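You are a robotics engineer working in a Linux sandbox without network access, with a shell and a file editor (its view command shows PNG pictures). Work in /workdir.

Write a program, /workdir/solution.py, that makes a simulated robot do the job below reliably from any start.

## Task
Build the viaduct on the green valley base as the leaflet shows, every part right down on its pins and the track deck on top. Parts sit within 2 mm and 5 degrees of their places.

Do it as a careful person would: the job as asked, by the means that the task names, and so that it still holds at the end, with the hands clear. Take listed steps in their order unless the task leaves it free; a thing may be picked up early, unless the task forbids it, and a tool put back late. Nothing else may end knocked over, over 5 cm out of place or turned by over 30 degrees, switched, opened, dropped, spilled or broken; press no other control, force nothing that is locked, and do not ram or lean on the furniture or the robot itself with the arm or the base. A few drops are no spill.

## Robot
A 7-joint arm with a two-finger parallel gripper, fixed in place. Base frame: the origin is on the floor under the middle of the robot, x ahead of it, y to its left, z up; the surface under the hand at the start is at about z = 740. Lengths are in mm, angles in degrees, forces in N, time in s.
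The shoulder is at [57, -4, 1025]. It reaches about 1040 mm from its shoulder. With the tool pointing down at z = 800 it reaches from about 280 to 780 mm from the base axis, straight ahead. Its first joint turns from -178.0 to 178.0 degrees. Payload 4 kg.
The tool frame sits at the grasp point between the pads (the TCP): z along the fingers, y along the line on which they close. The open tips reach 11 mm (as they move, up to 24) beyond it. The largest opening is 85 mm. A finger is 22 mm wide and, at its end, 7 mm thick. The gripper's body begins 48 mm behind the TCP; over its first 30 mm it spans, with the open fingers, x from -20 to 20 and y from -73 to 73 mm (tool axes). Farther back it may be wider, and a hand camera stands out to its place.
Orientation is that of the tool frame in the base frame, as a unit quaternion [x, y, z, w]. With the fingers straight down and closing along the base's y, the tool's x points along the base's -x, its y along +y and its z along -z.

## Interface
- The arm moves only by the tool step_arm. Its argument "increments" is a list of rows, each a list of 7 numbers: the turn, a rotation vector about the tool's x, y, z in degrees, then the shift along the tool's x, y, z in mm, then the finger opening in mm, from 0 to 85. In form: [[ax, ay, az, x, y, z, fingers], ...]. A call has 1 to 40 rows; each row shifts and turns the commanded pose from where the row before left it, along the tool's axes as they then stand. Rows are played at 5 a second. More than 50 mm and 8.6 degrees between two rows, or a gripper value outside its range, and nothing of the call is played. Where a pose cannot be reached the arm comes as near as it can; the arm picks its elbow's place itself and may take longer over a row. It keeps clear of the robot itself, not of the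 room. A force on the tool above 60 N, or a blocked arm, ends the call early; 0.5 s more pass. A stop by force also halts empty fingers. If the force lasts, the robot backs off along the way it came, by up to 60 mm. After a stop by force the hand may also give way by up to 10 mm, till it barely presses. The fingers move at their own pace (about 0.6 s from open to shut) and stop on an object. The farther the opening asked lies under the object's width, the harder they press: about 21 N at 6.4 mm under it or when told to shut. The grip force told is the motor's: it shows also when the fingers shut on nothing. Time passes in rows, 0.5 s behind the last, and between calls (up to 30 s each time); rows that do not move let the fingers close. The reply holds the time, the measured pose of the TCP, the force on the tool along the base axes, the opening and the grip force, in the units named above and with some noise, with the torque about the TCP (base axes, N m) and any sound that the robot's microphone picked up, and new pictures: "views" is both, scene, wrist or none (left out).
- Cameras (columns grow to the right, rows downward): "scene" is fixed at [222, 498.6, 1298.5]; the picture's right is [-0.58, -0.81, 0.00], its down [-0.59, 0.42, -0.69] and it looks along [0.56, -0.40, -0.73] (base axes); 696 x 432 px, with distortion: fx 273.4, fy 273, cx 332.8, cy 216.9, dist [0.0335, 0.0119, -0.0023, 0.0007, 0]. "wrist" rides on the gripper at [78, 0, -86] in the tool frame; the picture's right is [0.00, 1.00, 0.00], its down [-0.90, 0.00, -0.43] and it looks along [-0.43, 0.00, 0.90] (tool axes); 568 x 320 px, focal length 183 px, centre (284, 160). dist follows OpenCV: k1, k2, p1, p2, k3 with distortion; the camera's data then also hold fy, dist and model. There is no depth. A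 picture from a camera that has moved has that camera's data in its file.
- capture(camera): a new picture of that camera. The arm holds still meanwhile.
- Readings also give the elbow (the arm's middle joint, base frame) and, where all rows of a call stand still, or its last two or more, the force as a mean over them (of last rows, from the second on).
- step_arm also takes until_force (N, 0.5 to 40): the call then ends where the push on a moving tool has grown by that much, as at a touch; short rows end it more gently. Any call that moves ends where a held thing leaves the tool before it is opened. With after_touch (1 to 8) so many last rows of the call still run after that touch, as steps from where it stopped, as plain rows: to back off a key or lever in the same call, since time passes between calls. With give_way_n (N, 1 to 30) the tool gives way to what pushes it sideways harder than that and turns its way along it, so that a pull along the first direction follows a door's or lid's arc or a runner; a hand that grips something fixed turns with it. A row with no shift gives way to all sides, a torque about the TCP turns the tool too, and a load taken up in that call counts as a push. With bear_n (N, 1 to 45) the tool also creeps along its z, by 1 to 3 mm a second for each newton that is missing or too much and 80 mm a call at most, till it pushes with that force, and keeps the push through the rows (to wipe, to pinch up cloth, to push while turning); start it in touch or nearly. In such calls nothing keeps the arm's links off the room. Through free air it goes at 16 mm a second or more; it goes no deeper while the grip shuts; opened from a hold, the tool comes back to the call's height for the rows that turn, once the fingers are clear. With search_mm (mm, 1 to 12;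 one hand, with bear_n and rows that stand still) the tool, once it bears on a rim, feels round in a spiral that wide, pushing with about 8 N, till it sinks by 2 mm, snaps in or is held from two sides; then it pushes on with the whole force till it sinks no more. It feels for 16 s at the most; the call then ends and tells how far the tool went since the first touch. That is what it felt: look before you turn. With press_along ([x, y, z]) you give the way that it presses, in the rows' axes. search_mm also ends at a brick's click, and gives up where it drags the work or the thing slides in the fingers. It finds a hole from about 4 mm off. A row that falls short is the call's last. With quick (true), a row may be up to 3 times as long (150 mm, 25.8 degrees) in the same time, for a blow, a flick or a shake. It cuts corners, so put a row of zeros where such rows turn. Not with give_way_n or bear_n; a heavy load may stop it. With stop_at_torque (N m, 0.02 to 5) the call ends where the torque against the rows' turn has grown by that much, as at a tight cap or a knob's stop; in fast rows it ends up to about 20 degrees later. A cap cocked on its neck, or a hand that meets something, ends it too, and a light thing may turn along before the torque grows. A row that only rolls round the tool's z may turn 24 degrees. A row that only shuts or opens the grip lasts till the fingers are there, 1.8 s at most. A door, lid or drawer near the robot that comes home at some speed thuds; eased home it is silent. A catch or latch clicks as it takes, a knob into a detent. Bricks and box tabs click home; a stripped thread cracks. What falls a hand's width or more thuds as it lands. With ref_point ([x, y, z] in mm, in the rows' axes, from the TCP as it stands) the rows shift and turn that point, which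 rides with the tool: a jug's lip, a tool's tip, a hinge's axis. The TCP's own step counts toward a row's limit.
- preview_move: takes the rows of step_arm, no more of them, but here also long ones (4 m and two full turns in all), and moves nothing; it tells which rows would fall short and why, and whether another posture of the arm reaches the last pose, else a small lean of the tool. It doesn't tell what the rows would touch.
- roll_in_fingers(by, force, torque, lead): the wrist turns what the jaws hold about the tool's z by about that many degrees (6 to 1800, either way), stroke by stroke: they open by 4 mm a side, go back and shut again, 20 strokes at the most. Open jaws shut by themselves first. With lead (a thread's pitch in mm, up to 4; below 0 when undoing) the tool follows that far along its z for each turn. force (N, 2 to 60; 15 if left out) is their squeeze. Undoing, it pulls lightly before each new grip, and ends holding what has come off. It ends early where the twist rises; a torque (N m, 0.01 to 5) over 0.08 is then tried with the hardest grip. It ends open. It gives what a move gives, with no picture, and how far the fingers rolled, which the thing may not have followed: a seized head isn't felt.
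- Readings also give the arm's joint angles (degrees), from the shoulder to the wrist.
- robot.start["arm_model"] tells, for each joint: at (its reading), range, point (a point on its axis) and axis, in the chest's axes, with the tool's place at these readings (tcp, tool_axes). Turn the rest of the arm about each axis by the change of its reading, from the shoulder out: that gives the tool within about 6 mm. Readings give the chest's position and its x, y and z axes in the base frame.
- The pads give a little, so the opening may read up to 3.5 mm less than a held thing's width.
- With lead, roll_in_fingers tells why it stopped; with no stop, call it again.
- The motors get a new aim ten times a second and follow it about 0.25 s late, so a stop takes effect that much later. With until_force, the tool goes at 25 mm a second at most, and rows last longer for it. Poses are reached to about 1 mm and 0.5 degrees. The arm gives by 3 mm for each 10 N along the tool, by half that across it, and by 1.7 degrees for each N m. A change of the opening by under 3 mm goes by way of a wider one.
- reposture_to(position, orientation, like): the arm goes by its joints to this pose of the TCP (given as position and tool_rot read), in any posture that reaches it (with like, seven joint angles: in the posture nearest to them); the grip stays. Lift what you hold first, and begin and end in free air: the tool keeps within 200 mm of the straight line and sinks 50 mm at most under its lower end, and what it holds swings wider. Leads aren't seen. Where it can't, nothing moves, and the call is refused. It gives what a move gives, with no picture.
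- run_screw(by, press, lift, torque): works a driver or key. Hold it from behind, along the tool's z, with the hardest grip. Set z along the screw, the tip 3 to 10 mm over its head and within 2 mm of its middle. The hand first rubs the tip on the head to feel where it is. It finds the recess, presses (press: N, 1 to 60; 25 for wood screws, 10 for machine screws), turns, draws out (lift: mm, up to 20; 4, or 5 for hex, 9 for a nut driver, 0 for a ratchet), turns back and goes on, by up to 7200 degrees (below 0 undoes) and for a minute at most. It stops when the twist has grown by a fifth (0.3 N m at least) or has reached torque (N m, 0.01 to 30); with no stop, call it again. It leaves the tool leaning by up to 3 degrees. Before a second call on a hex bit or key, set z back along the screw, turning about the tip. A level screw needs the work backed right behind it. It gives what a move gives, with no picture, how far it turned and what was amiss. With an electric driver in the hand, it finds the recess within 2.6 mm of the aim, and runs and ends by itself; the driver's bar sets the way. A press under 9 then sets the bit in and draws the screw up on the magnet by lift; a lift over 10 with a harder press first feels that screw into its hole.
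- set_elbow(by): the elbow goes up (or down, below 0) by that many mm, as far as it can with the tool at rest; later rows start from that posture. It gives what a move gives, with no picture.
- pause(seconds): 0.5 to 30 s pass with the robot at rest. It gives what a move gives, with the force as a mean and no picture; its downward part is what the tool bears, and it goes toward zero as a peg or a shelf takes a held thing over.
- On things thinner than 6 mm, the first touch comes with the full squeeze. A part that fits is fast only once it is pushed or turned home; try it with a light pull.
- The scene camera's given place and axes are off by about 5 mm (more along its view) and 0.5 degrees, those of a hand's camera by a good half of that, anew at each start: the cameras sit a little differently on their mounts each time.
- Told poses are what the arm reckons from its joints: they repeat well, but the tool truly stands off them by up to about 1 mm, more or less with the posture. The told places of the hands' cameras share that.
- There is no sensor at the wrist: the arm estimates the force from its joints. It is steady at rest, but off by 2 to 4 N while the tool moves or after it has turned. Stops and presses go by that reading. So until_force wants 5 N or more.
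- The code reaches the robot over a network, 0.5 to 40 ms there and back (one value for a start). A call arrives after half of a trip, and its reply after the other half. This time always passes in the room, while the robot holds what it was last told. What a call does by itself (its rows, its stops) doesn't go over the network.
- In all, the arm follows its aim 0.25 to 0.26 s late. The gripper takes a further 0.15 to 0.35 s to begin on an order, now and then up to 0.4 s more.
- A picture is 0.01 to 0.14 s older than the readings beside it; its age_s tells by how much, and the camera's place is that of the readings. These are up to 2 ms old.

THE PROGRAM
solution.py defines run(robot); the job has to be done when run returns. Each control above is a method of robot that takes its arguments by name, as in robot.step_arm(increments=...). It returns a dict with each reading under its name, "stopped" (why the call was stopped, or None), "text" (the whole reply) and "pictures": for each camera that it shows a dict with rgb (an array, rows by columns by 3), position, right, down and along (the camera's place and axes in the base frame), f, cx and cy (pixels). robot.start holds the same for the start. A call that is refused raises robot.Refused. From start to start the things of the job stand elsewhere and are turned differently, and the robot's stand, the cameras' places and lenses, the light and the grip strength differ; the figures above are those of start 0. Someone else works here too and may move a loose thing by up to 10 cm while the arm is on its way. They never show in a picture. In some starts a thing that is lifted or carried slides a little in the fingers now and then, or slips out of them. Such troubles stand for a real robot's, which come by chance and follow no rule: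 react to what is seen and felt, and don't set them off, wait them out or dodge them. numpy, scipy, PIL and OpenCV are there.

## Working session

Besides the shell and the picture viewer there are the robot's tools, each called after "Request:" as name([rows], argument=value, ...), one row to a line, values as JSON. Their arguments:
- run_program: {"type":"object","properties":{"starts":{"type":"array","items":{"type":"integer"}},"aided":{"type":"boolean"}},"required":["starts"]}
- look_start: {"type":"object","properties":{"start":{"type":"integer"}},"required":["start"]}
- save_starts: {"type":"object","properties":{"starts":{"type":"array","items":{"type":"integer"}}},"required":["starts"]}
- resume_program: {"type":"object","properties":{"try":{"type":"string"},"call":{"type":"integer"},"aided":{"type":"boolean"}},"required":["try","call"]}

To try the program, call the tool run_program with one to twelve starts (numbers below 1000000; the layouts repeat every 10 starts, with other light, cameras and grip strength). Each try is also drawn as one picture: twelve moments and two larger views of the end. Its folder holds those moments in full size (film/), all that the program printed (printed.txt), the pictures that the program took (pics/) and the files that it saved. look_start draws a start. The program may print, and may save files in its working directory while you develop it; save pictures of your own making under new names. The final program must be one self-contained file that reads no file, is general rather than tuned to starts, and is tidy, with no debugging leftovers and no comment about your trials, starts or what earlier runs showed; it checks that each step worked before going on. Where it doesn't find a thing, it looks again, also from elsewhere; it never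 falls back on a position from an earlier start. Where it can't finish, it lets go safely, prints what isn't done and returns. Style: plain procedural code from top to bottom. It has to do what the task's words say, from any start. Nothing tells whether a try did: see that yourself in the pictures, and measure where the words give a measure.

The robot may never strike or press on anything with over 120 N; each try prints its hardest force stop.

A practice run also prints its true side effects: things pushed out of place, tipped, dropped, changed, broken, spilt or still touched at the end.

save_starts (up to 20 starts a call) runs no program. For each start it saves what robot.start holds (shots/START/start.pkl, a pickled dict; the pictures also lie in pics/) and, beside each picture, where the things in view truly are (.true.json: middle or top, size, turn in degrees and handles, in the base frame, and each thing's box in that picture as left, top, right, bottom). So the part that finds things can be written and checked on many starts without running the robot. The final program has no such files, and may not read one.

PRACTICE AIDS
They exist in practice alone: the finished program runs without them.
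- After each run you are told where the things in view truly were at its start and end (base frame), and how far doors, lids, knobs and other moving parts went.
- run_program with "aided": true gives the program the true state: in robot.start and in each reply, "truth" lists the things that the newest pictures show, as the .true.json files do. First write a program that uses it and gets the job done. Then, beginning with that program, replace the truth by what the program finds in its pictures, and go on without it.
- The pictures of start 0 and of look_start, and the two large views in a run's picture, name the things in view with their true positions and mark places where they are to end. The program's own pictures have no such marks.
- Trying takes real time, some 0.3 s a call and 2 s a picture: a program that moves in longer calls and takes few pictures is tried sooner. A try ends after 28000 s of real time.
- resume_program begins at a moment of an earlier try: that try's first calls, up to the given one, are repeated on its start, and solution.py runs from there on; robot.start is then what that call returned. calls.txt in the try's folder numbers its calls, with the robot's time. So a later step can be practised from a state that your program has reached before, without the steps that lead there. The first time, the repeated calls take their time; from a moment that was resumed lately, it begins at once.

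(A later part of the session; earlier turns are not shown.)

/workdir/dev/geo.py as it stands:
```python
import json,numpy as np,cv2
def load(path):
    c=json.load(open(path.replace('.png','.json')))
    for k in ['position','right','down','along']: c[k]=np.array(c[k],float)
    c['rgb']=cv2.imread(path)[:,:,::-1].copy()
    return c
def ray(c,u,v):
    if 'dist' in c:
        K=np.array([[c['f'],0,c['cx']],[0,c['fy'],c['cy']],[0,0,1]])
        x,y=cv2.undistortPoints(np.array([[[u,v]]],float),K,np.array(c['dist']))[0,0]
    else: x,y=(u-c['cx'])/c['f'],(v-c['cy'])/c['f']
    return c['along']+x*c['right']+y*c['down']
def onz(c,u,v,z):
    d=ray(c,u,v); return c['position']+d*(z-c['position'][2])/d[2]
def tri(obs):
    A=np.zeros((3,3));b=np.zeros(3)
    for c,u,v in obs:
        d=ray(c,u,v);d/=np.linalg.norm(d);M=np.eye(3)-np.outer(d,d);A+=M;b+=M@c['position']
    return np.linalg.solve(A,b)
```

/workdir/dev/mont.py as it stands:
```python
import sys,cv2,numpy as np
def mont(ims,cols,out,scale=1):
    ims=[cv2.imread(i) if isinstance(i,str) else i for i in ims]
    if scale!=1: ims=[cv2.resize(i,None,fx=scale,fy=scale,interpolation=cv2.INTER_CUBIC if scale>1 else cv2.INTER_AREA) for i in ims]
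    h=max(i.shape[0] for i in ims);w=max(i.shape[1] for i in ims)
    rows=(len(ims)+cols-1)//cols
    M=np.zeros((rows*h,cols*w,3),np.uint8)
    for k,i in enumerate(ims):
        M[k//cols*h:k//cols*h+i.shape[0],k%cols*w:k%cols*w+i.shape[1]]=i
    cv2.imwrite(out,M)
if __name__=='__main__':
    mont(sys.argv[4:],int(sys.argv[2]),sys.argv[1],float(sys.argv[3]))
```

Request:
run_program(starts=[0], aided=true)

```text
start 0: the program ran to its end; ended at 18 s after 10 calls; force stops 0; side effects: none; picture: runs/003_start0/film.png
truly, at the start (base frame, mm): stone abutment middle [608.0, -347.0, 771.0], turned 78.0 degrees; stone abutment middle [449.0, 127.0, 771.0], turned 11.0 degrees; pier footing middle [418.0, -9.0, 751.0], turned -155.0 degrees; short stone pier middle [540.0, -313.0, 763.0], turned -162.0 degrees; pier cap middle [437.0, 64.0, 748.0], turned -19.0 degrees; pier footing middle [491.0, 247.0, 751.0], turned 87.0 degrees; tall stone pier middle [664.0, -215.0, 775.0], turned 65.0 degrees; pier cap middle [642.0, -42.0, 748.0], turned -87.0 degrees; pier footing middle [691.0, 41.0, 751.0], turned 82.0 degrees; medium stone pier middle [688.0, -117.0, 769.0], turned -159.0 degrees; pier cap middle [591.0, -92.0, 748.0], turned 100.0 degrees; girder span middle [713.0, 231.0, 748.0], turned 14.0 degrees; girder span middle [588.0, 90.0, 748.0], turned -96.0 degrees; girder span middle [438.0, -189.0, 748.0], turned 24.0 degrees; girder span middle [421.0, -110.0, 748.0], turned -158.0 degrees; track deck middle [535.0, -56.0, 748.0], turned -91.0 degrees
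truly, at the end (base frame, mm): stone abutment middle [608.0, -347.0, 771.0], turned 78.0 degrees; stone abutment middle [449.0, 127.0, 771.0], turned 11.0 degrees; pier footing middle [418.0, -9.0, 751.0], turned -155.0 degrees; short stone pier middle [540.0, -313.0, 763.0], turned -162.0 degrees; pier cap middle [437.0, 64.0, 748.0], turned -19.0 degrees; pier footing middle [491.0, 247.0, 751.0], turned 87.0 degrees; tall stone pier middle [664.0, -215.0, 775.0], turned 65.0 degrees; pier cap middle [642.0, -42.0, 748.0], turned -87.0 degrees; pier footing middle [691.0, 41.0, 751.0], turned 82.0 degrees; medium stone pier middle [688.0, -117.0, 769.0], turned -159.0 degrees; pier cap middle [591.0, -92.0, 748.0], turned 100.0 degrees; girder span middle [713.0, 231.0, 748.0], turned 14.0 degrees; girder span middle [588.0, 90.0, 748.0], turned -96.0 degrees; girder span middle [438.0, -189.0, 748.0], turned 24.0 degrees; girder span middle [421.0, -110.0, 748.0], turned -158.0 degrees; track deck middle [535.0, -56.0, 748.0], turned -91.0 degrees
 at the shoulder); short by 44.0 mm and 0.0 degrees)', "joints allow a turn about the tool's z of": [340.0, 0.0], 'chest position': [0.1, 0.1, 1024.9], 'chest axes': [[1.0, 0.0, 0.0], [0.0, 1.0, 0.0], [0.0, 0.0, 1.0]], 'truth': [{'name': 'stone abutment', 'centre': [608.0, -347.0, 771.0], 'size': [40.0, 38.0, 62.0], 'yaw': 78.0, 'tilt': 0, 'foot_top_z': [740.0, 802.0]}, {'name': 'stone abutment', 'centre': [449.0, 127.0, 771.0], 'size': [40.0, 38.0, 62.0], 'yaw': 11.0, 'tilt': 0, 'foot_top_z': [740.0, 802.0]}, {'name': 'pier footing', 'centre': [418.0, -9.0, 751.0], 'size': [26.0, 56.0, 22.0], 'yaw': -155.0, 'tilt': 0, 'foot_top_z': [740.0, 762.0]}, {'name': 'short stone pier', 'centre': [540.0, -313.0, 763.0], 'size':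 [18.0, 32.0, 46.0], 'yaw': -162.0, 'tilt': 0, 'foot_top_z': [740.0, 786.0]}, {'name': 'pier cap', 'centre': [437.0, 64.0, 748.0], 'size': [24.0, 38.0, 17.0], 'yaw': -19.0, 'tilt': 0, 'foot_top_z': [740.0, 757.0]}, {'name': 'pier footing', 'centre': [491.0, 247.0, 751.0], 'size': [26.0, 56.0, 22.0], 'yaw': 87.0, 'tilt': 0, 'foot_top_z': [740.0, 762.0]}, {'name': 'tall stone pier', 'centre': [664.0, -215.0, 775.0], 'size': [18.0, 32.0, 70.0], 'yaw': 65.0, 'tilt': 0, 'foot_top_z': [740.0, 810.0]}, {'name': 'pier cap', 'centre': [642.0, -42.0, 748.0], 'size': [24.0, 38.0, 17.0], 'yaw': -87.0, 'tilt': 0, 'foot_top_z': [740.0, 757.0]}, {'name': 'pier footing', 'centre': [691.0, 41.0, 751.0], 'size': [26.0, 56.0, 22.0], 'yaw': 82.0, 'tilt': 0, 'foot_top_z': [740.0, 762.0]}, {'name': 'medium stone pier', 'centre': [688.0, -117.0, 769.0], 'size': [18.0, 32.0, 58.0], 'yaw': -159.0, 'tilt': 0, 'foot_top_z': [740.0, 798.0]}, {'name': 'pier cap', 'centre': [591.0, -92.0, 748.0], 'size': [24.0, 38.0, 17.0], 'yaw': 100.0, 'tilt': 0, 'foot_top_z': [740.0, 757.0]}, {'name': 'girder span', 'centre': [713.0, 231.0, 748.0], 'size': [89.0, 23.0, 16.0], 'yaw': 14.0, 'tilt': 0, 'foot_top_z': [740.0, 756.0]}, {'name': 'girder span', 'centre': [588.0, 90.0, 748.0], 'size': [89.0, 23.0, 16.0], 'yaw': -96.0, 'tilt': 0, 'foot_top_z': [740.0, 756.0]}, {'name': 'girder span', 'centre': [438.0, -189.0, 748.0], 'size': [89.0, 23.0, 16.0], 'yaw': 24.0, 'tilt': 0, 'foot_top_z': [740.0, 756.0]}, {'name': 'girder span', 'centre': [421.0, -110.0, 748.0], 'size': [89.0, 23.0, 16.0], 'yaw': -158.0, 'tilt': 0, 'foot_top_z': [740.0, 756.0]}, {'name': 'track deck', 'centre': [535.0, -56.0, 748.0], 'size': [360.0, 29.0, 17.0], 'yaw': -91.0, 'tilt': 0, 'foot_top_z': [740.0, 757.0]}]}
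```

```bash
cd /workdir; ls -R runs/003_start0; cut -c1-1200 runs/003_start0/printed.txt; cat runs/003_start0/calls.txt | cut -c1-200
```

```text
runs/003_start0:
calls.txt
film
film.png
log.pkl
pics
printed.txt
solution.py

runs/003_start0/film:
00_0s.png
01_0s.png
02_3s.png
03_3s.png
04_8s.png
05_8s.png
06_14s.png
07_14s.png
08_18s.png
09_18s.png
10_18s.png
11_18s.png

runs/003_start0/pics:
000_scene.json
000_scene.png
000_wrist.json
000_wrist.png
001_wrist.json
001_wrist.png
002_scene.json
002_scene.png
002_wrist.json
002_wrist.png
003_wrist.json
003_wrist.png
004_wrist.json
004_wrist.png
005_wrist.json
005_wrist.png
007_wrist.json
007_wrist.png
008_wrist.json
008_wrist.png
009_wrist.json
009_wrist.png
011_wrist.json
011_wrist.png
012_scene.json
012_scene.png
012_wrist.json
012_wrist.png
[ 650    0 1000] err [-0.1 -0.6  0.1] [-0.02  0.19 -0.11] None [-0.5, 2.0, -1.0] 85.1 [-31.2, 37.4, -54.9, 82.0, 40.4, 58.7, 151.0] 1.8
[760  30 980] err [ 0.  -0.7  0.2] [ 0.04 -0.13  0.11] None [1.2, 1.4, 1.0] 85.1 [-20.5, 39.8, -40.7, 86.2, 60.2, 31.3, 131.0] 3.1
[800 -40 960] err [ 0.4 -0.1  1.2] [-0.06 -0.03  0.15] None [0.5, 2.5, 1.6] 85.1 [-25.5, 44.3, -37.4, 84.2, 65.1, 21.6, 132.8] 4.2
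[800 100 960] err [0.  0.1 0. ] [0.04 0.08 0.11] None [0.8, 1.5, 2.3] 85.1 [-6.1, 43.3, -30.0, 82.6, 71.1, 27.3, 114.3] 5.9
[780 120 900] err [ 1.2 -2.   5.6] [ 0.   -4.01  0.  ] None [-1.1, 0.4, 0.9] 85.1 [8.5, 74.5, -45.4, 4.2, 45.5, 98.7, 168.6] 8.3
[780  30 880] err [ 2.2 -2.6  5.5] [ 0.   -4.01  0.11] None [-2.0, 0.9, 1.1] 85.1 [-4.3, 70.7, -45.9, 21.4, 43.5, 90.0, 169.0] 9.7
[780 -60 880] err [ 2.5 -2.5  4.5] [ 0.   -4.01  0.11] None [-0.9, -0.8, -0.3] 85.1 [-12.1, 73.5, -62.3, 19.1, 59.2, 93.0, 175.0] 11.4
[ 780 -150  880] err [ 0.4 53.9  4.2] [ 0.   -4.01  0.23] None [-1.7, 0.7, 0.5] 85.1 [-14.5, 78.7, -99.2, 17.8, 95.5, 99.5, 176.3] 13.6
[ 780 -240  880] err [ -1.1 132.7   4.4] [ 0.34 -4.36  0.57] None [-0.5, 1.6, -0.2] 85.1 [-16.2, 78.8, -98.9, 19.9, 95.2, 99.2, 175.4] 14.5
[ 780  -60 1000] err [ -8.6  96.8 -20.4] [ 0.   -4.81  0.34] None [-1.0, 1.1, 0.0] 85.1 [3.0, 69.9, -84.6, 2.0, 84.4, 105.1, 174.6] 18.2
t: 18.2
position: [771.4, 36.8, 979.6]
tool_rot: [0.003, 0.999, 0.0, 0.042]
contact_force: [-1.0, 1.1, 0.0]
torque: [-0.2, -0.08, -0.05]
gripper_width: 85.1
grip_force: 0.0
joint angles: [3.0, 69.9, -84.6, 2.0, 84.4, 105.1, 174.6]
elbow: [452.9, 10.0, 1175.0]
out of reach, approached as far as the arm can: row 5 (row 5: joint 4, 7 at its end (1 is at the shoulder); short by 44.0 mm and 0.0 degrees)
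joints allow a turn about the tool's z of: [340.0, 0.0]
chest position: [0.1, 0.1, 1024.9]
chest axes: [[1.0, 0.0, 0.0], [0.0, 1.0, 0.0], [0.0, 0.0, 1.0]]
{'stopped': None, 'text': "t: 18.2\nposition: [771.4, 36.8, 979.6]\ntool_rot: [0.003, 0.999, 0.0, 0.042]\ncontact_force: [-1.0, 1.1, 0.0]\ntorque: [-0.2, -0.08, -0.05]\ngripper_width: 85.1\ngrip_force: 0.0\njoint angles: [3.0, 69.9, -84.6, 2.0, 84.4, 105.1, 174.6]\nelbow: [452.9, 10.0, 1175.0]\nout of reach, approached as far as the arm can: row 5 (row 5: joint 4, 7 at its end (1 is at the shoulder); short by 44.0 mm and 0.0 degrees)\njoints allow a turn about the tool's z of: [340.0, 0.0]\nchest position: [0.1, 0.1, 1024.9]\nchest axes: [[1.0, 0.0, 0.0], [0.0, 1.0, 0.0], [0.0, 0.0, 1.0]]", 't': 18.2, 'position': [771.4, 36.8, 979.6], 'tool_rot': [0.003, 0.999, 0.0, 0.042], 'contact_force': [-1.0, 1.1, 0.0], 'torque': [-0.2, -0.08, -0.05], 'gripper_width': 85.1, 'grip_force': 0.0, 'joint angles': [3.0, 69.9, -84.6, 2.0, 84.4, 105.1, 174.6], 'elbow': [452.9, 10.0, 1175.0], 'out of reach, approached as far as the arm can': 'row 5 (row 5: joint 4, 7 at its end (1 is at the shoulder); short by 44.0 mm and 0.0 degrees)', "joints allow a turn about the tool's z of": [340.0, 0.0], 'chest position': [0.1, 0.1, 1024.9], 'chest axes': [[1.0, 0.0, 0.0], [0.0, 1.0, 0.0], [0.0, 0.0, 1.0]], 'tru
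1 1.8 s step_arm
2 3.1 s step_arm
3 4.2 s step_arm
4 5.9 s step_arm
5 8.3 s step_arm
6 9.7 s step_arm
7 11.4 s step_arm
8 13.6 s step_arm
9 14.5 s step_arm
10 18.2 s step_arm
```

View /workdir/runs/003_start0/film.png

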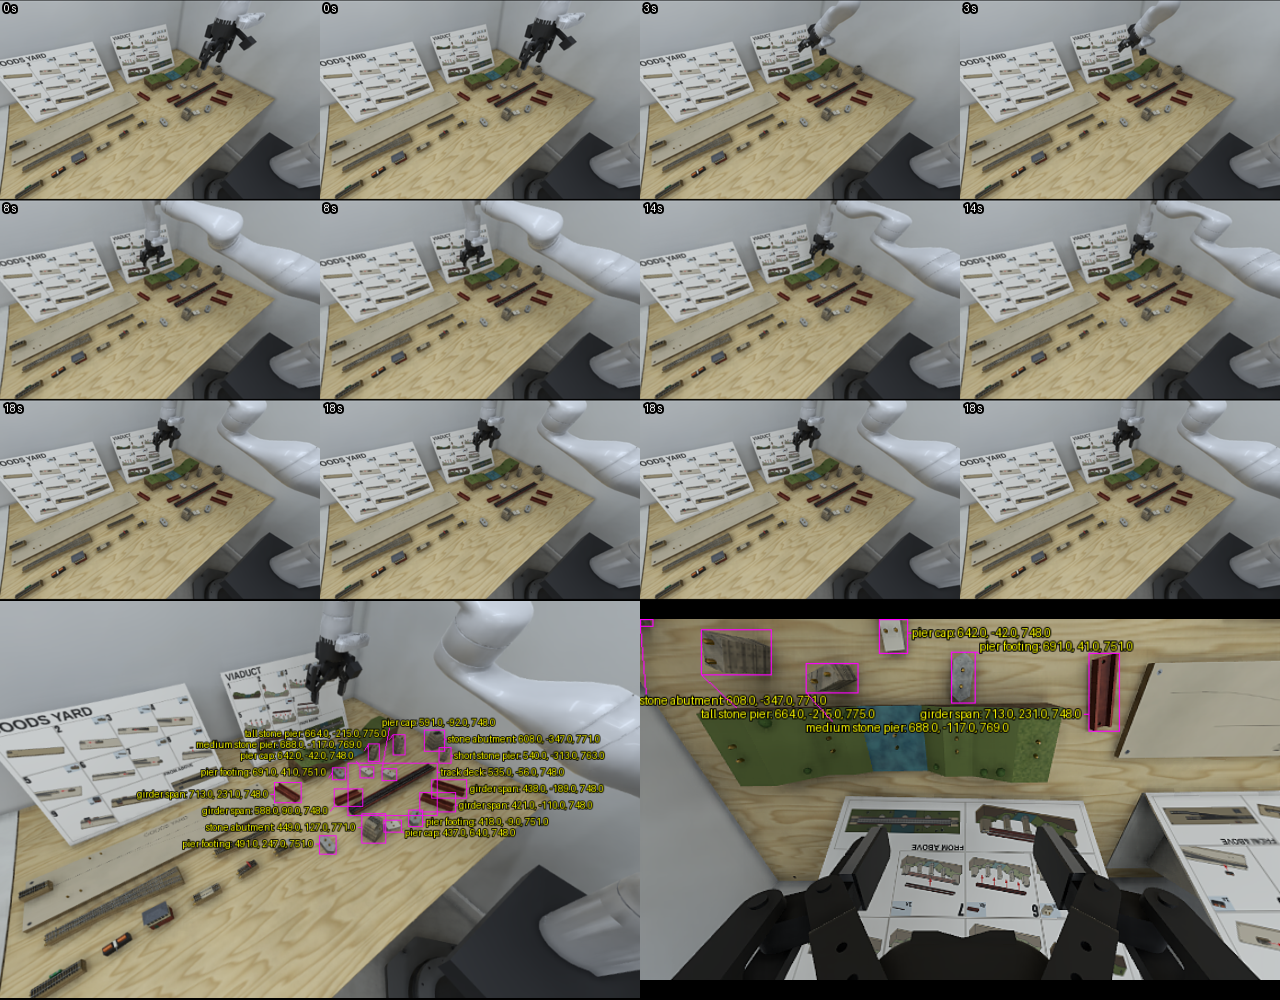

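```bash
cd /workdir; python3 -c "
import sys;sys.path.insert(0,'dev')
from mont import *
P='runs/003_start0/pics/'
mont([cv2.imread(P+f'{i:03d}_wrist.png')[::-1,::-1][80:,80:500] for i in (1,2,3,4)],2,'tmp/a.png',2.3)
mont([cv2.imread(P+f'{i:03d}_wrist.png')[:220] for i in (5,7,8)],1,'tmp/b.png',2.2)
"
```

```text
(no output)
```

View /workdir/tmp/a.png

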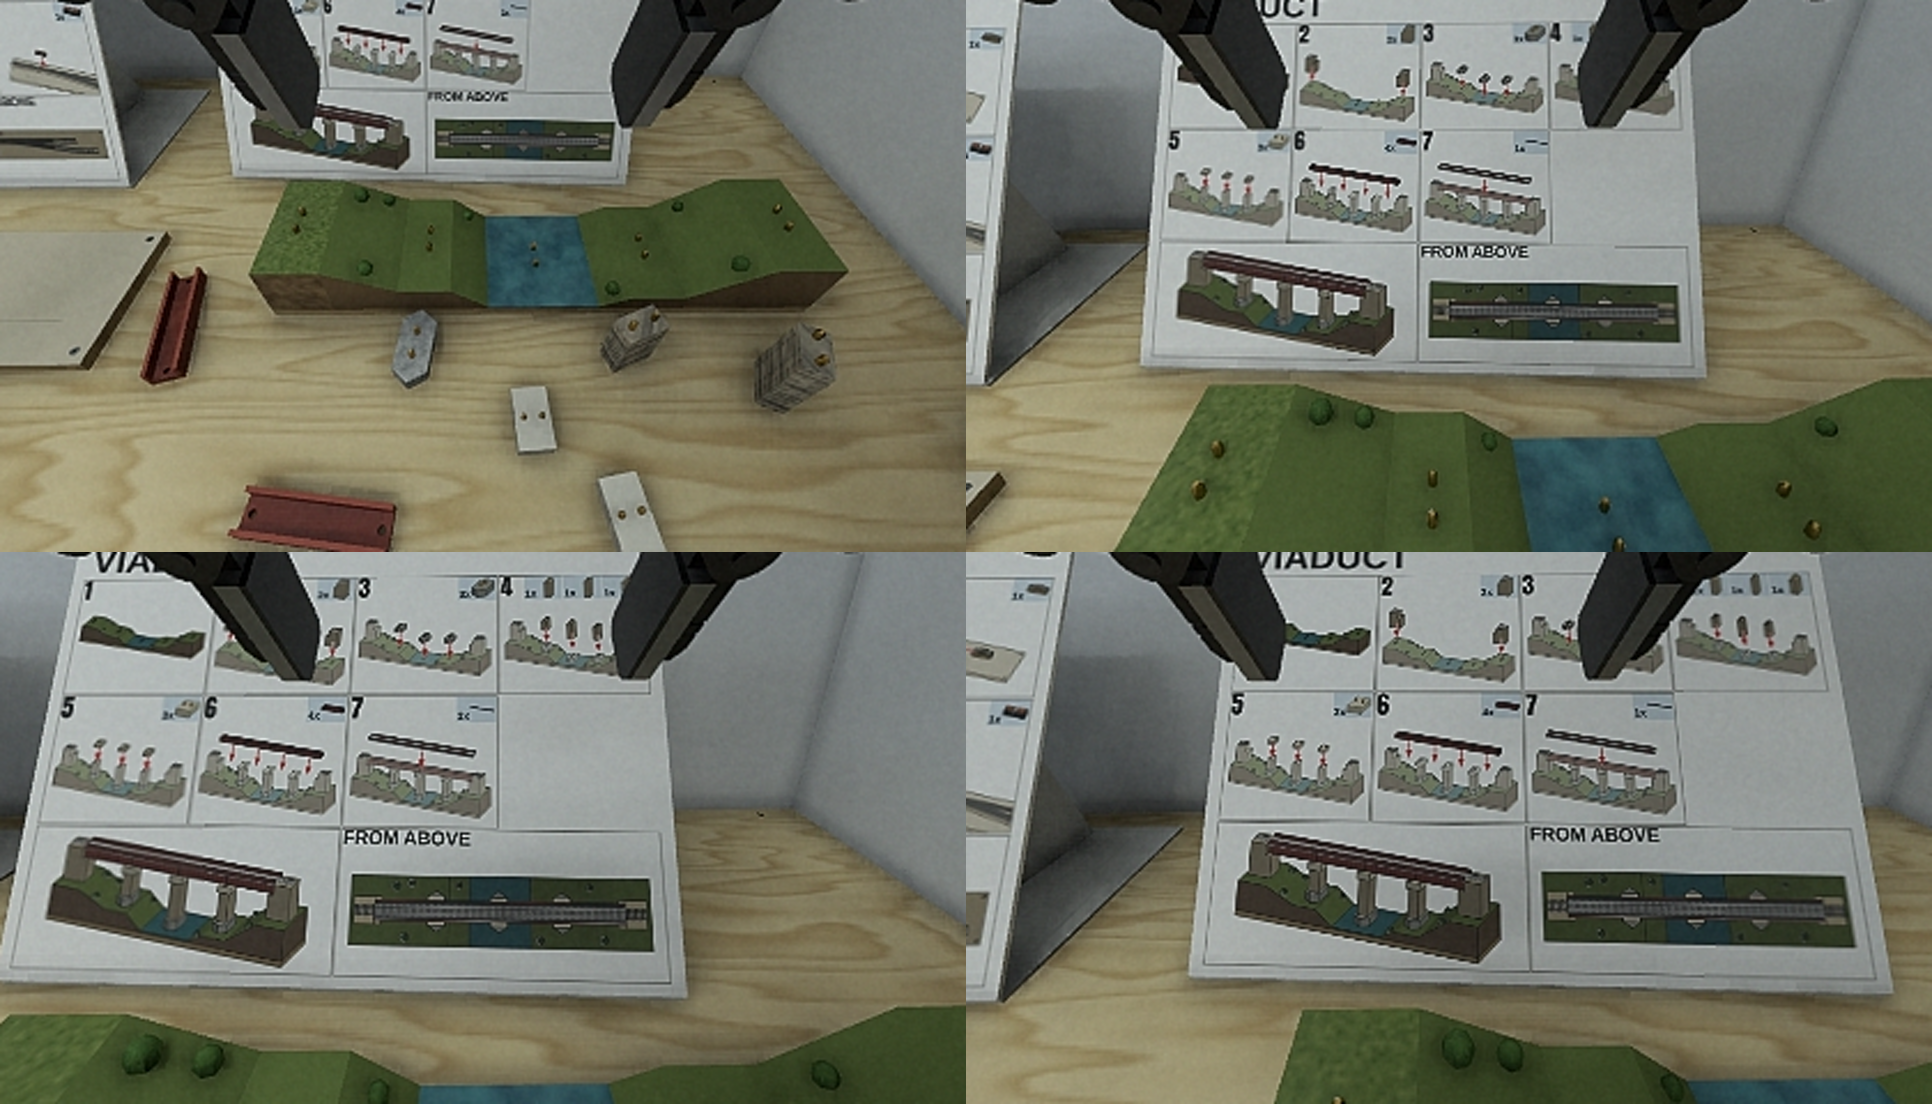

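View /workdir/tmp/b.png

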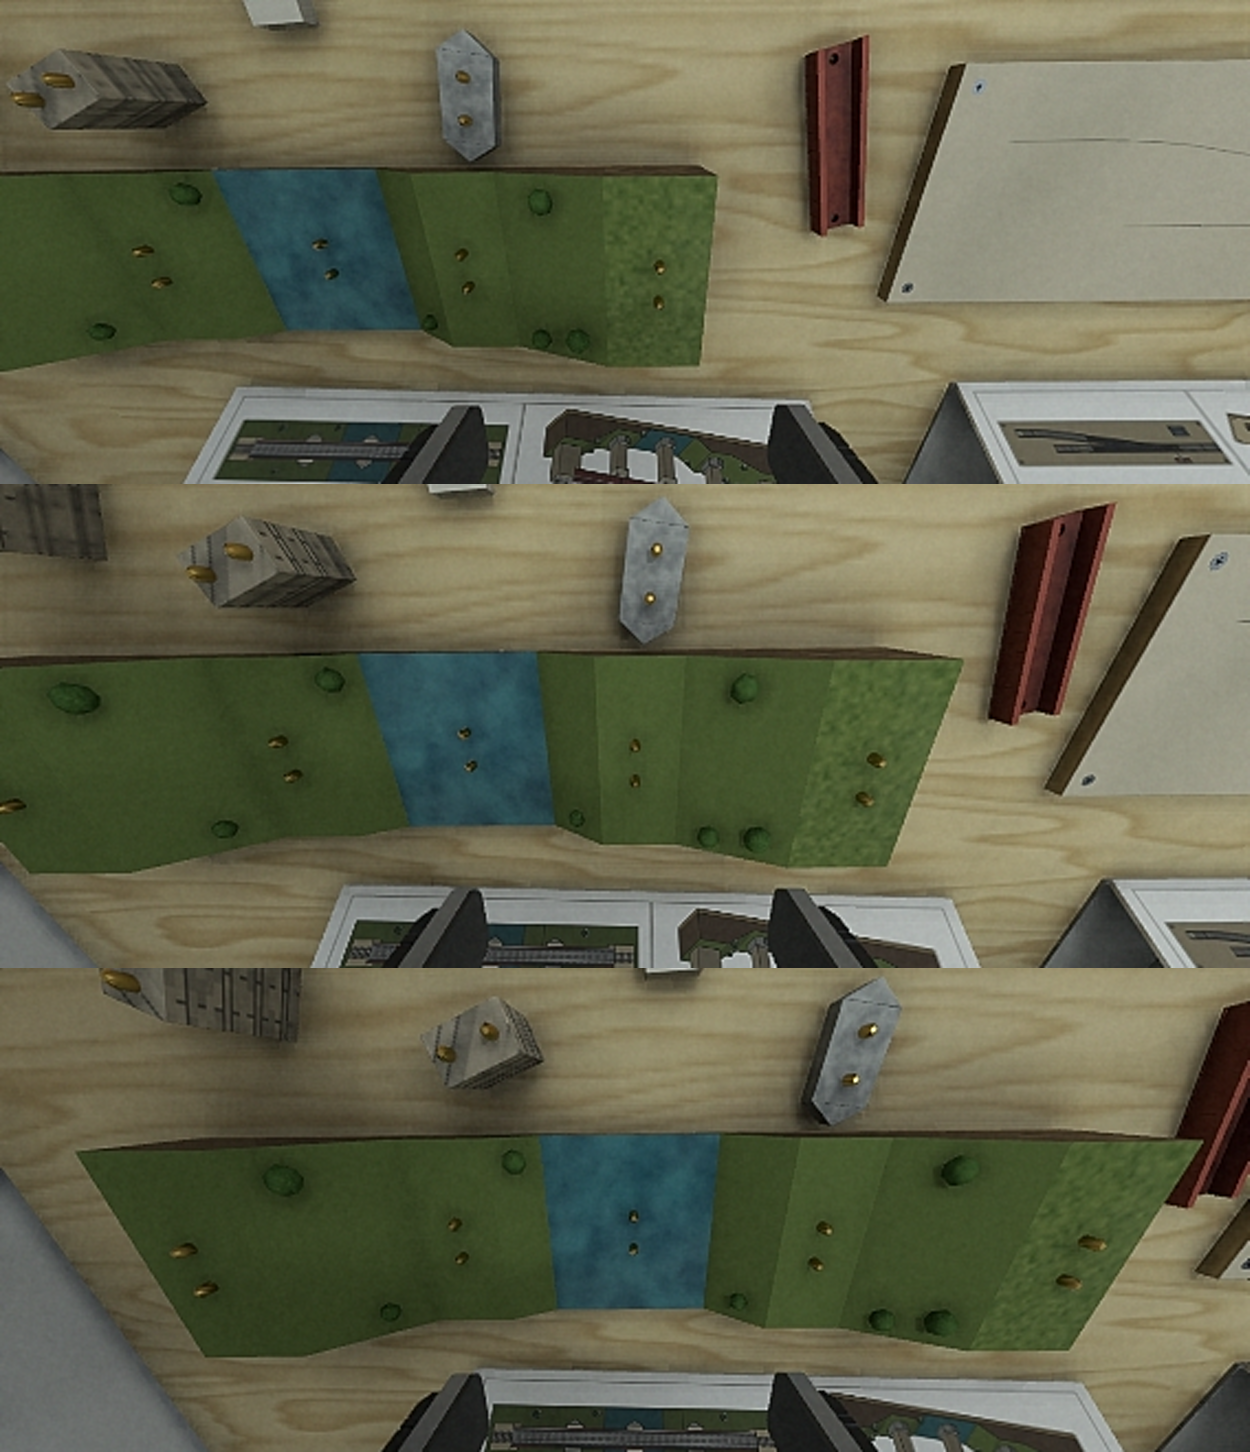

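```bash
cd /workdir/dev; python3 -c "
from geo import *
np.set_printoptions(precision=1,suppress=True)
P='../runs/003_start0/pics/'
a,b,c,d=[load(P+f'{i:03d}_wrist.png') for i in (5,7,8,1)]
def f(cam,k,x,y): return (cam,(x+.5)/2.2-.5,(y-484*k+.5)/2.2-.5)
def g(x,y): return (d,567-((x+.5)/2.3-.5+80),319-((y+.5)/2.3-.5+80))
for n,o in dict(p1=[(660,267),(877,760),(1092,1243),(296,230)],p2=[(658,302),(864,799),(1069,1282),(302,211)],p3=[(461,254),(635,746),(824,1228),(429,246)],p4=[(468,287),(635,781),(815,1265),(431,229)],p5=[(320,244),(464,733),(633,1216),(535,263)],p6=[(332,274),(471,766),(633,1249),(533,245)],p7=[(143,251),(278,742),(455,1224),(645,254)],p8=[(162,282),(292,776),(461,1258),(638,237)],c1=[(717,176),(963,660),(1203,1140),(249,271)],c2=[(699,365),(887,866),(1068,1349),(287,181)],r1=[(379,169),(538,652),(720,1135),(487,305)],r2=[(419,330),(555,825),(705,1308),(485,216)],r3=[(214,171),(359,654),(540,1136),(599,305)],r4=[(287,330),(409,826),(557,1308),(578,216)]).items():
    print(n,tri([f(a,0,*o[0]),f(b,1,*o[1]),f(c,2,*o[2]),g(*o[3])]))
for n,o in dict(p9=[(183,1251),(788,227)],p10=[(205,1289),(777,208)],c3=[(77,1152),(849,271)],c4=[(206,1356),(779,180)]).items(): print(n,tri([f(c,2,*o[0]),g(*o[1])]))
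from mont import mont
out=[]
for s in range(10):
    best=None
    ims=[]
    for ss in (s,s+10):
        w=load(f'../shots/{ss}/pics/000_wrist.png')
        X,Y=np.meshgrid(np.arange(1000,100,-2.),np.arange(500,-900,-2.),indexing='ij')
        Pp=np.stack([X,Y,X*0+745],-1)-w['position']
        z=Pp@w['along'];u=Pp@w['right']/z*w['f']+w['cx'];v=Pp@w['down']/z*w['f']+w['cy']
        ims.append(cv2.remap(w['rgb'][:,:,::-1],u.astype('f'),v.astype('f'),cv2.INTER_LINEAR))
    im=np.where((cv2.erode(cv2.blur(ims[0].max(2),(9,9)),np.ones((9,9)))>45)[...,None],ims[0],ims[1]).copy()
    for x in range(200,1000,100): cv2.line(im,(0,(1000-x)//2),(700,(1000-x)//2),(255,255,0),1); cv2.putText(im,str(x),(0,(1000-x)//2),0,.4,(0,255,255))
    cv2.circle(im,(250,470),722//2,(0,0,255),1)
    out.append(im[:,:620] if s!=3 else im[:,80:])
mont(out,3,'../tmp/a.png')
"
```

```text
p1 [755.1 134.4 800. ]
p2 [773.  134.  800.9]
p3 [756.   31.9 776.7]
p4 [774.4  31.9 776.3]
p5 [756.6 -58.1 752.4]
p6 [774.9 -57.9 752.6]
p7 [ 757.6 -148.4  764.4]
p8 [ 775.7 -148.5  764.3]
c1 [716.2 156.6 798.7]
c2 [811.3 158.6 797.1]
r1 [718.  -15.5 748.1]
r2 [812.2 -15.4 750.9]
r3 [ 718.6 -104.3  748.4]
r4 [ 814.6 -105.1  747.2]
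p9 [ 757.8 -250.2  799.7]
p10 [ 775.2 -249.   801.7]
c3 [ 719.2 -274.3  796.5]
c4 [ 816.5 -276.8  793.4]
```

View /workdir/tmp/a.png

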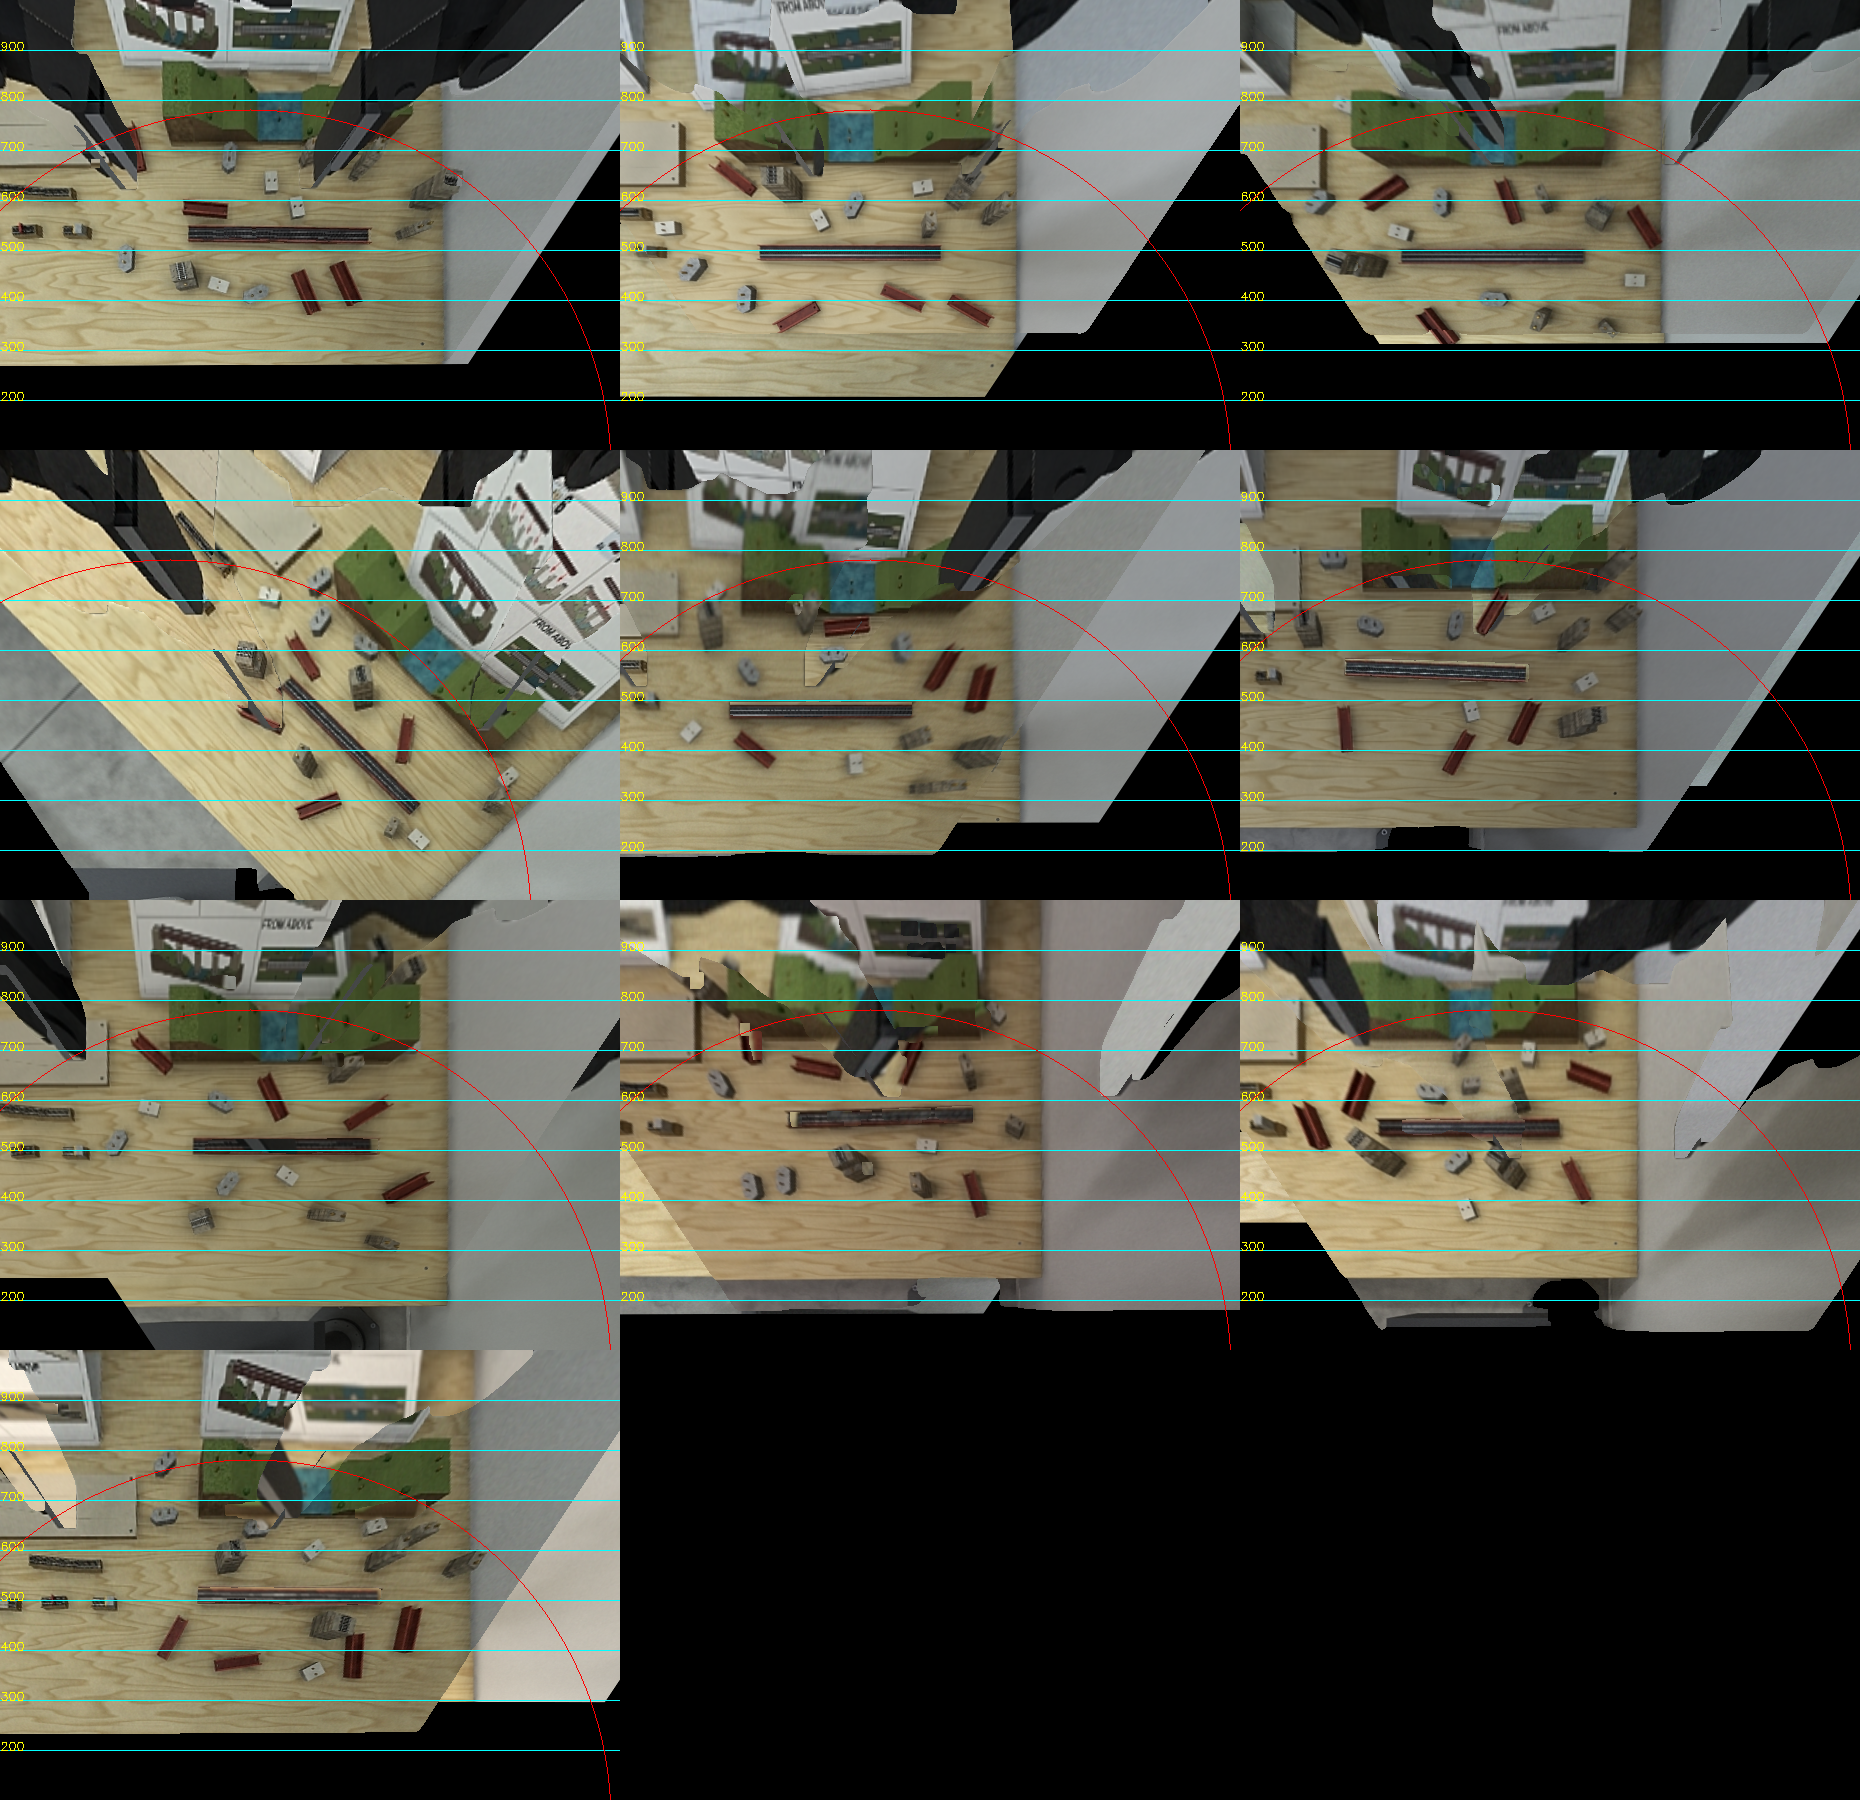

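```bash
cd /workdir; cat > dev/explib.py <<'E'
import numpy as np, pickle, time
from scipy.spatial.transform import Rotation as Rot
S={}
def ori(psi,tilt=0,lean=0):
    return Rot.from_euler('ZXY',[psi,lean,-tilt],degrees=True).as_matrix()@np.diag([1.,-1,-1])
def init(robot):
    S['r']=robot; S['p']=np.array(robot.start['position'],float); S['R']=Rot.from_quat(robot.start['tool_rot']).as_matrix(); S['g']=85; S['log']=[robot.start]
    S['a']=np.array([180.*np.sign(robot.start['joint angles'][6]),0,0])
def rows_to(p,a,g,step=45,ang=8):
    p=np.array(p,float);a=np.array(list(a)+[0]*(3-len(a)),float)
    n=max(1,int(np.ceil(np.linalg.norm(p-S['p'])/step)),int(np.ceil(np.linalg.norm(a-S['a'])/ang)))
    rows=[];Rc=S['R']
    for i in range(n):
        Rn=ori(*(S['a']+(a-S['a'])*(i+1)/n))
        rows.append([*np.degrees(Rot.from_matrix(Rc.T@Rn).as_rotvec()),*(Rc.T@(p-S['p'])/n),g]); Rc=Rn
    S['p']=p;S['R']=Rc;S['g']=g;S['a']=a
    return [[float(x) for x in r] for r in rows]
KNOWN={'stopped','text','t','position','tool_rot','contact_force','torque','gripper_width','grip_force','joint angles','elbow','chest position','chest axes','truth','pictures'}
def show(r):
    e=np.degrees(Rot.from_matrix(S['R'].T@Rot.from_quat(r['tool_rot']).as_matrix()).as_rotvec())
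    print(len(S['log']),np.round(S['p'],1),S['a'].round(),'err',np.round(np.array(r['position'])-S['p'],1),e.round(1),r['stopped'],r['contact_force'],r['gripper_width'],r['grip_force'],np.round(r['joint angles']).astype(int).tolist(),r['t'],{k:v for k,v in r.items() if k not in KNOWN})
    S['log'].append(r)
def go(p,a=None,g=None,views='none',step=45,still=1,**k):
    a=S['a'] if a is None else a; g=S['g'] if g is None else g
    rows=rows_to(p,a,g,step)+[[0,0,0,0,0,0,g]]*still
    while len(rows)>40:
        S['log'].append(S['r'].step_arm(increments=rows[:30])); rows=rows[30:]
    r=S['r'].step_arm(increments=rows,views=views,**k)
    show(r)
    return r
def look(T,psi,tilt,d,off=12):
    R=ori(psi,tilt); v=R@np.array([-np.sin(np.radians(off)),0,np.cos(np.radians(off))])
    return np.array(T)-d*v-R@np.array([76,0,-86.])
E
cat dev/explib.py > solution.py; cat >> solution.py <<'E'
def run(robot):
    init(robot)
    t0=time.time()
    go([480,0,930],[150,0],views='wrist')
    go([480,0,900],[90,10],views='wrist')
    go([480,0,900],[0,25],views='both')
    go([480,0,900],[0,25],g=0,still=5,views='wrist')
    go([480,0,900],[0,25],g=24,still=5,views='wrist')
    go([480,0,900],[-90,0],g=85,views='wrist')
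    for T,d,vs in [((449,127,785),95,[(-140,-25),(-50,-25),(11,12),(40,-25),(130,-25)]),((437,64,750),115,[(70,-25),(0,-20)]),((418,-9,750),100,[(-65,-35),(25,-35),(115,-20)]),((421,-110,750),100,[(110,-25),(22,-35)]),((535,-215,750),105,[(10,-30),(-90,-20)]),((535,-56,750),120,[(0,0)]),((688,-117,785),95,[(-150,-30),(70,-10),(150,-30)])]:
        for psi,tilt in vs:
            p=look(T,psi,tilt,d if tilt<0 else 140)
            go([*S['p'][:2],900]); go([*p[:2],900],[psi,tilt]); go(p,views='wrist')
    go([*S['p'][:2],900])
    print(time.time()-t0)
    pickle.dump(S['log'],open('log.pkl','wb'))
E
python3 -c "
from solution import *
for T,d,vs in [((449,127,785),95,[(-140,-25),(-50,-25),(11,12),(40,-25),(130,-25)]),((437,64,750),115,[(70,-25),(0,-20)]),((418,-9,750),100,[(-65,-35),(25,-35),(115,-20)]),((421,-110,750),100,[(110,-25),(22,-35)]),((535,-215,750),105,[(10,-30),(-90,-20)]),((535,-56,750),120,[(0,0)]),((688,-117,785),95,[(-150,-30),(70,-10),(150,-30)])]:
  for psi,tilt in vs:
    p=look(T,psi,tilt,d if tilt<0 else 140);print(p.round(),(p+ori(psi,tilt)@[76,0,-86]).round())
"
```

```text
[486. 158. 815.] [405.  90. 861.]
[418. 164. 815.] [486.  83. 861.]
[394. 116. 825.] [449. 127. 925.]
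[412.  96. 815.] [493. 164. 861.]
[480.  90. 815.] [412. 171. 861.]
[425.  30. 796.] [461. 129. 842.]
[397.  64. 793.] [498.  64. 848.]
[402.  26. 791.] [449. -75. 818.]
[383. -25. 791.] [484.  22. 818.]
[438. -52. 780.] [396.  39. 835.]
[ 436. -152.  784.] [400. -53. 830.]
[ 385. -124.  791.] [489. -83. 818.]
[ 497. -222.  792.] [ 604. -203.  828.]
[ 535. -170.  784.] [ 535. -271.  839.]
[488. -56. 801.] [564. -56. 887.]
[727. -94. 819.] [ 633. -149.  856.]
[ 669. -168.  802.] [700. -84. 873.]
[ 727. -140.  819.] [633. -85. 856.]
```

Request:
run_program(starts=[0])

```text
start 0: the program ran to its end; ended at 109 s after 61 calls; force stops 0; side effects: none; picture: runs/004_start0/film.png
truly, at the start (base frame, mm): stone abutment middle [608.0, -347.0, 771.0], turned 78.0 degrees; stone abutment middle [449.0, 127.0, 771.0], turned 11.0 degrees; pier footing middle [418.0, -9.0, 751.0], turned -155.0 degrees; short stone pier middle [540.0, -313.0, 763.0], turned -162.0 degrees; pier cap middle [437.0, 64.0, 748.0], turned -19.0 degrees; pier footing middle [491.0, 247.0, 751.0], turned 87.0 degrees; tall stone pier middle [664.0, -215.0, 775.0], turned 65.0 degrees; pier cap middle [642.0, -42.0, 748.0], turned -87.0 degrees; pier footing middle [691.0, 41.0, 751.0], turned 82.0 degrees; medium stone pier middle [688.0, -117.0, 769.0], turned -159.0 degrees; pier cap middle [591.0, -92.0, 748.0], turned 100.0 degrees; girder span middle [713.0, 231.0, 748.0], turned 14.0 degrees; girder span middle [588.0, 90.0, 748.0], turned -96.0 degrees; girder span middle [438.0, -189.0, 748.0], turned 24.0 degrees; girder span middle [421.0, -110.0, 748.0], turned -158.0 degrees; track deck middle [535.0, -56.0, 748.0], turned -91.0 degrees
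truly, at the end (base frame, mm): stone abutment middle [608.0, -347.0, 771.0], turned 78.0 degrees; stone abutment middle [449.0, 127.0, 771.0], turned 11.0 degrees; pier footing middle [418.0, -9.0, 751.0], turned -155.0 degrees; short stone pier middle [540.0, -313.0, 763.0], turned -162.0 degrees; pier cap middle [437.0, 64.0, 748.0], turned -19.0 degrees; pier footing middle [491.0, 247.0, 751.0], turned 87.0 degrees; tall stone pier middle [664.0, -215.0, 775.0], turned 65.0 degrees; pier cap middle [642.0, -42.0, 748.0], turned -87.0 degrees; pier footing middle [691.0, 41.0, 751.0], turned 82.0 degrees; medium stone pier middle [688.0, -117.0, 769.0], turned -159.0 degrees; pier cap middle [591.0, -92.0, 748.0], turned 100.0 degrees; girder span middle [713.0, 231.0, 748.0], turned 14.0 degrees; girder span middle [588.0, 90.0, 748.0], turned -96.0 degrees; girder span middle [438.0, -189.0, 748.0], turned 24.0 degrees; girder span middle [421.0, -110.0, 748.0], turned -158.0 degrees; track deck middle [535.0, -56.0, 748.0], turned -91.0 degrees
 a turn about the tool's z of": [240.0, -230.0]}
52 [488.1 -56.  900. ] [0. 0. 0.] err [ 1.  -0.3  0.7] [0.  0.3 0. ] None [0.9, 0.1, -0.8] 85.1 0.0 [13, 27, 30, 103, -17, 54, 24] 92.6 {"joints allow a turn about the tool's z of": [240.0, -230.0]}
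53 [727.2 -94.4 900. ] [-150.  -30.    0.] err [ 0.4 -0.8  1.3] [-0.1 -0.3  0.1] None [-0.8, -0.2, 0.2] 85.1 0.0 [6, 50, 47, 78, -70, 63, -91] 97.3 {"joints allow a turn about the tool's z of": [80.0, -350.0]}
54 [727.2 -94.4 819.1] [-150.  -30.    0.] err [-0.1 -0.3  0.9] [-0.1 -0.3  0.1] None [0.0, 2.9, -1.7] 85.1 0.0 [4, 56, 42, 82, -77, 56, -83] 98.4 {"joints allow a turn about the tool's z of": [90.0, -350.0]}
55 [727.2 -94.4 900. ] [-150.  -30.    0.] err [ 0.8 -1.   1.7] [-0.  -0.3  0.1] None [-0.2, 0.4, -0.3] 85.1 0.1 [6, 50, 46, 78, -70, 63, -91] 99.5 {"joints allow a turn about the tool's z of": [80.0, -350.0]}
56 [ 669.5 -167.9  900. ] [ 70. -10.   0.] err [37.4 48.1  0.4] [ 41.3  -5.  139.5] None [0.9, 1.1, -0.8] 85.1 0.1 [-18, 76, 35, 3, -56, 114, -62] 102.4 {'out of reach, approached as far as the arm can': 'row 10 (row 10: joint 4 at its end (1 is at the shoulder); short by 2.0 mm and 4.0 degrees)', "joints allow a turn about the tool's z of": [110.0, -230.0]}
57 [ 669.5 -167.9  801.6] [ 70. -10.   0.] err [32.2 70.6  2.8] [ 41.3  -4.9 138.9] None [-0.5, 0.4, -0.2] 85.1 0.0 [-9, 73, 37, 32, -52, 96, -46] 104.0 {"joints allow a turn about the tool's z of": [130.0, -230.0]}
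58 [ 669.5 -167.9  900. ] [ 70. -10.   0.] err [37.2 48.1  1. ] [ 41.2  -4.8 139.1] None [0.2, 1.1, -3.0] 85.1 0.0 [-18, 75, 34, 5, -54, 113, -60] 105.5 {"joints allow a turn about the tool's z of": [110.0, -230.0]}
59 [ 727.2 -139.6  900. ] [150. -30.   0.] err [-21.1  19.5   0.5] [ -60.7    2.5 -122. ] None [-1.5, 1.9, -2.6] 85.1 0.1 [-19, 76, 35, 2, -55, 114, -60] 106.4 {'out of reach, approached as far as the arm can': 'row 1 (row 1: joint 4 at its end (1 is at the shoulder); short by 5.0 mm and 6.0 degrees)', "joints allow a turn about the tool's z of": [120.0, -230.0]}
60 [ 727.2 -139.6  819.1] [150. -30.   0.] err [-17.7  10.8   0.6] [ -60.8    2.4 -121.8] None [-1.0, 1.8, -1.9] 85.1 0.1 [-16, 77, 36, 17, -53, 104, -50] 107.8 {"joints allow a turn about the tool's z of": [120.0, -220.0]}
61 [ 727.2 -139.6  900. ] [150. -30.   0.] err [-21.8  19.4   1.1] [ -60.5    2.3 -121.9] None [-0.2, 1.8, -1.2] 85.1 0.0 [-18, 74, 34, 7, -53, 113, -58] 109.0 {"joints allow a turn about the tool's z of": [110.0, -230.0]}
84.2080888748169
```

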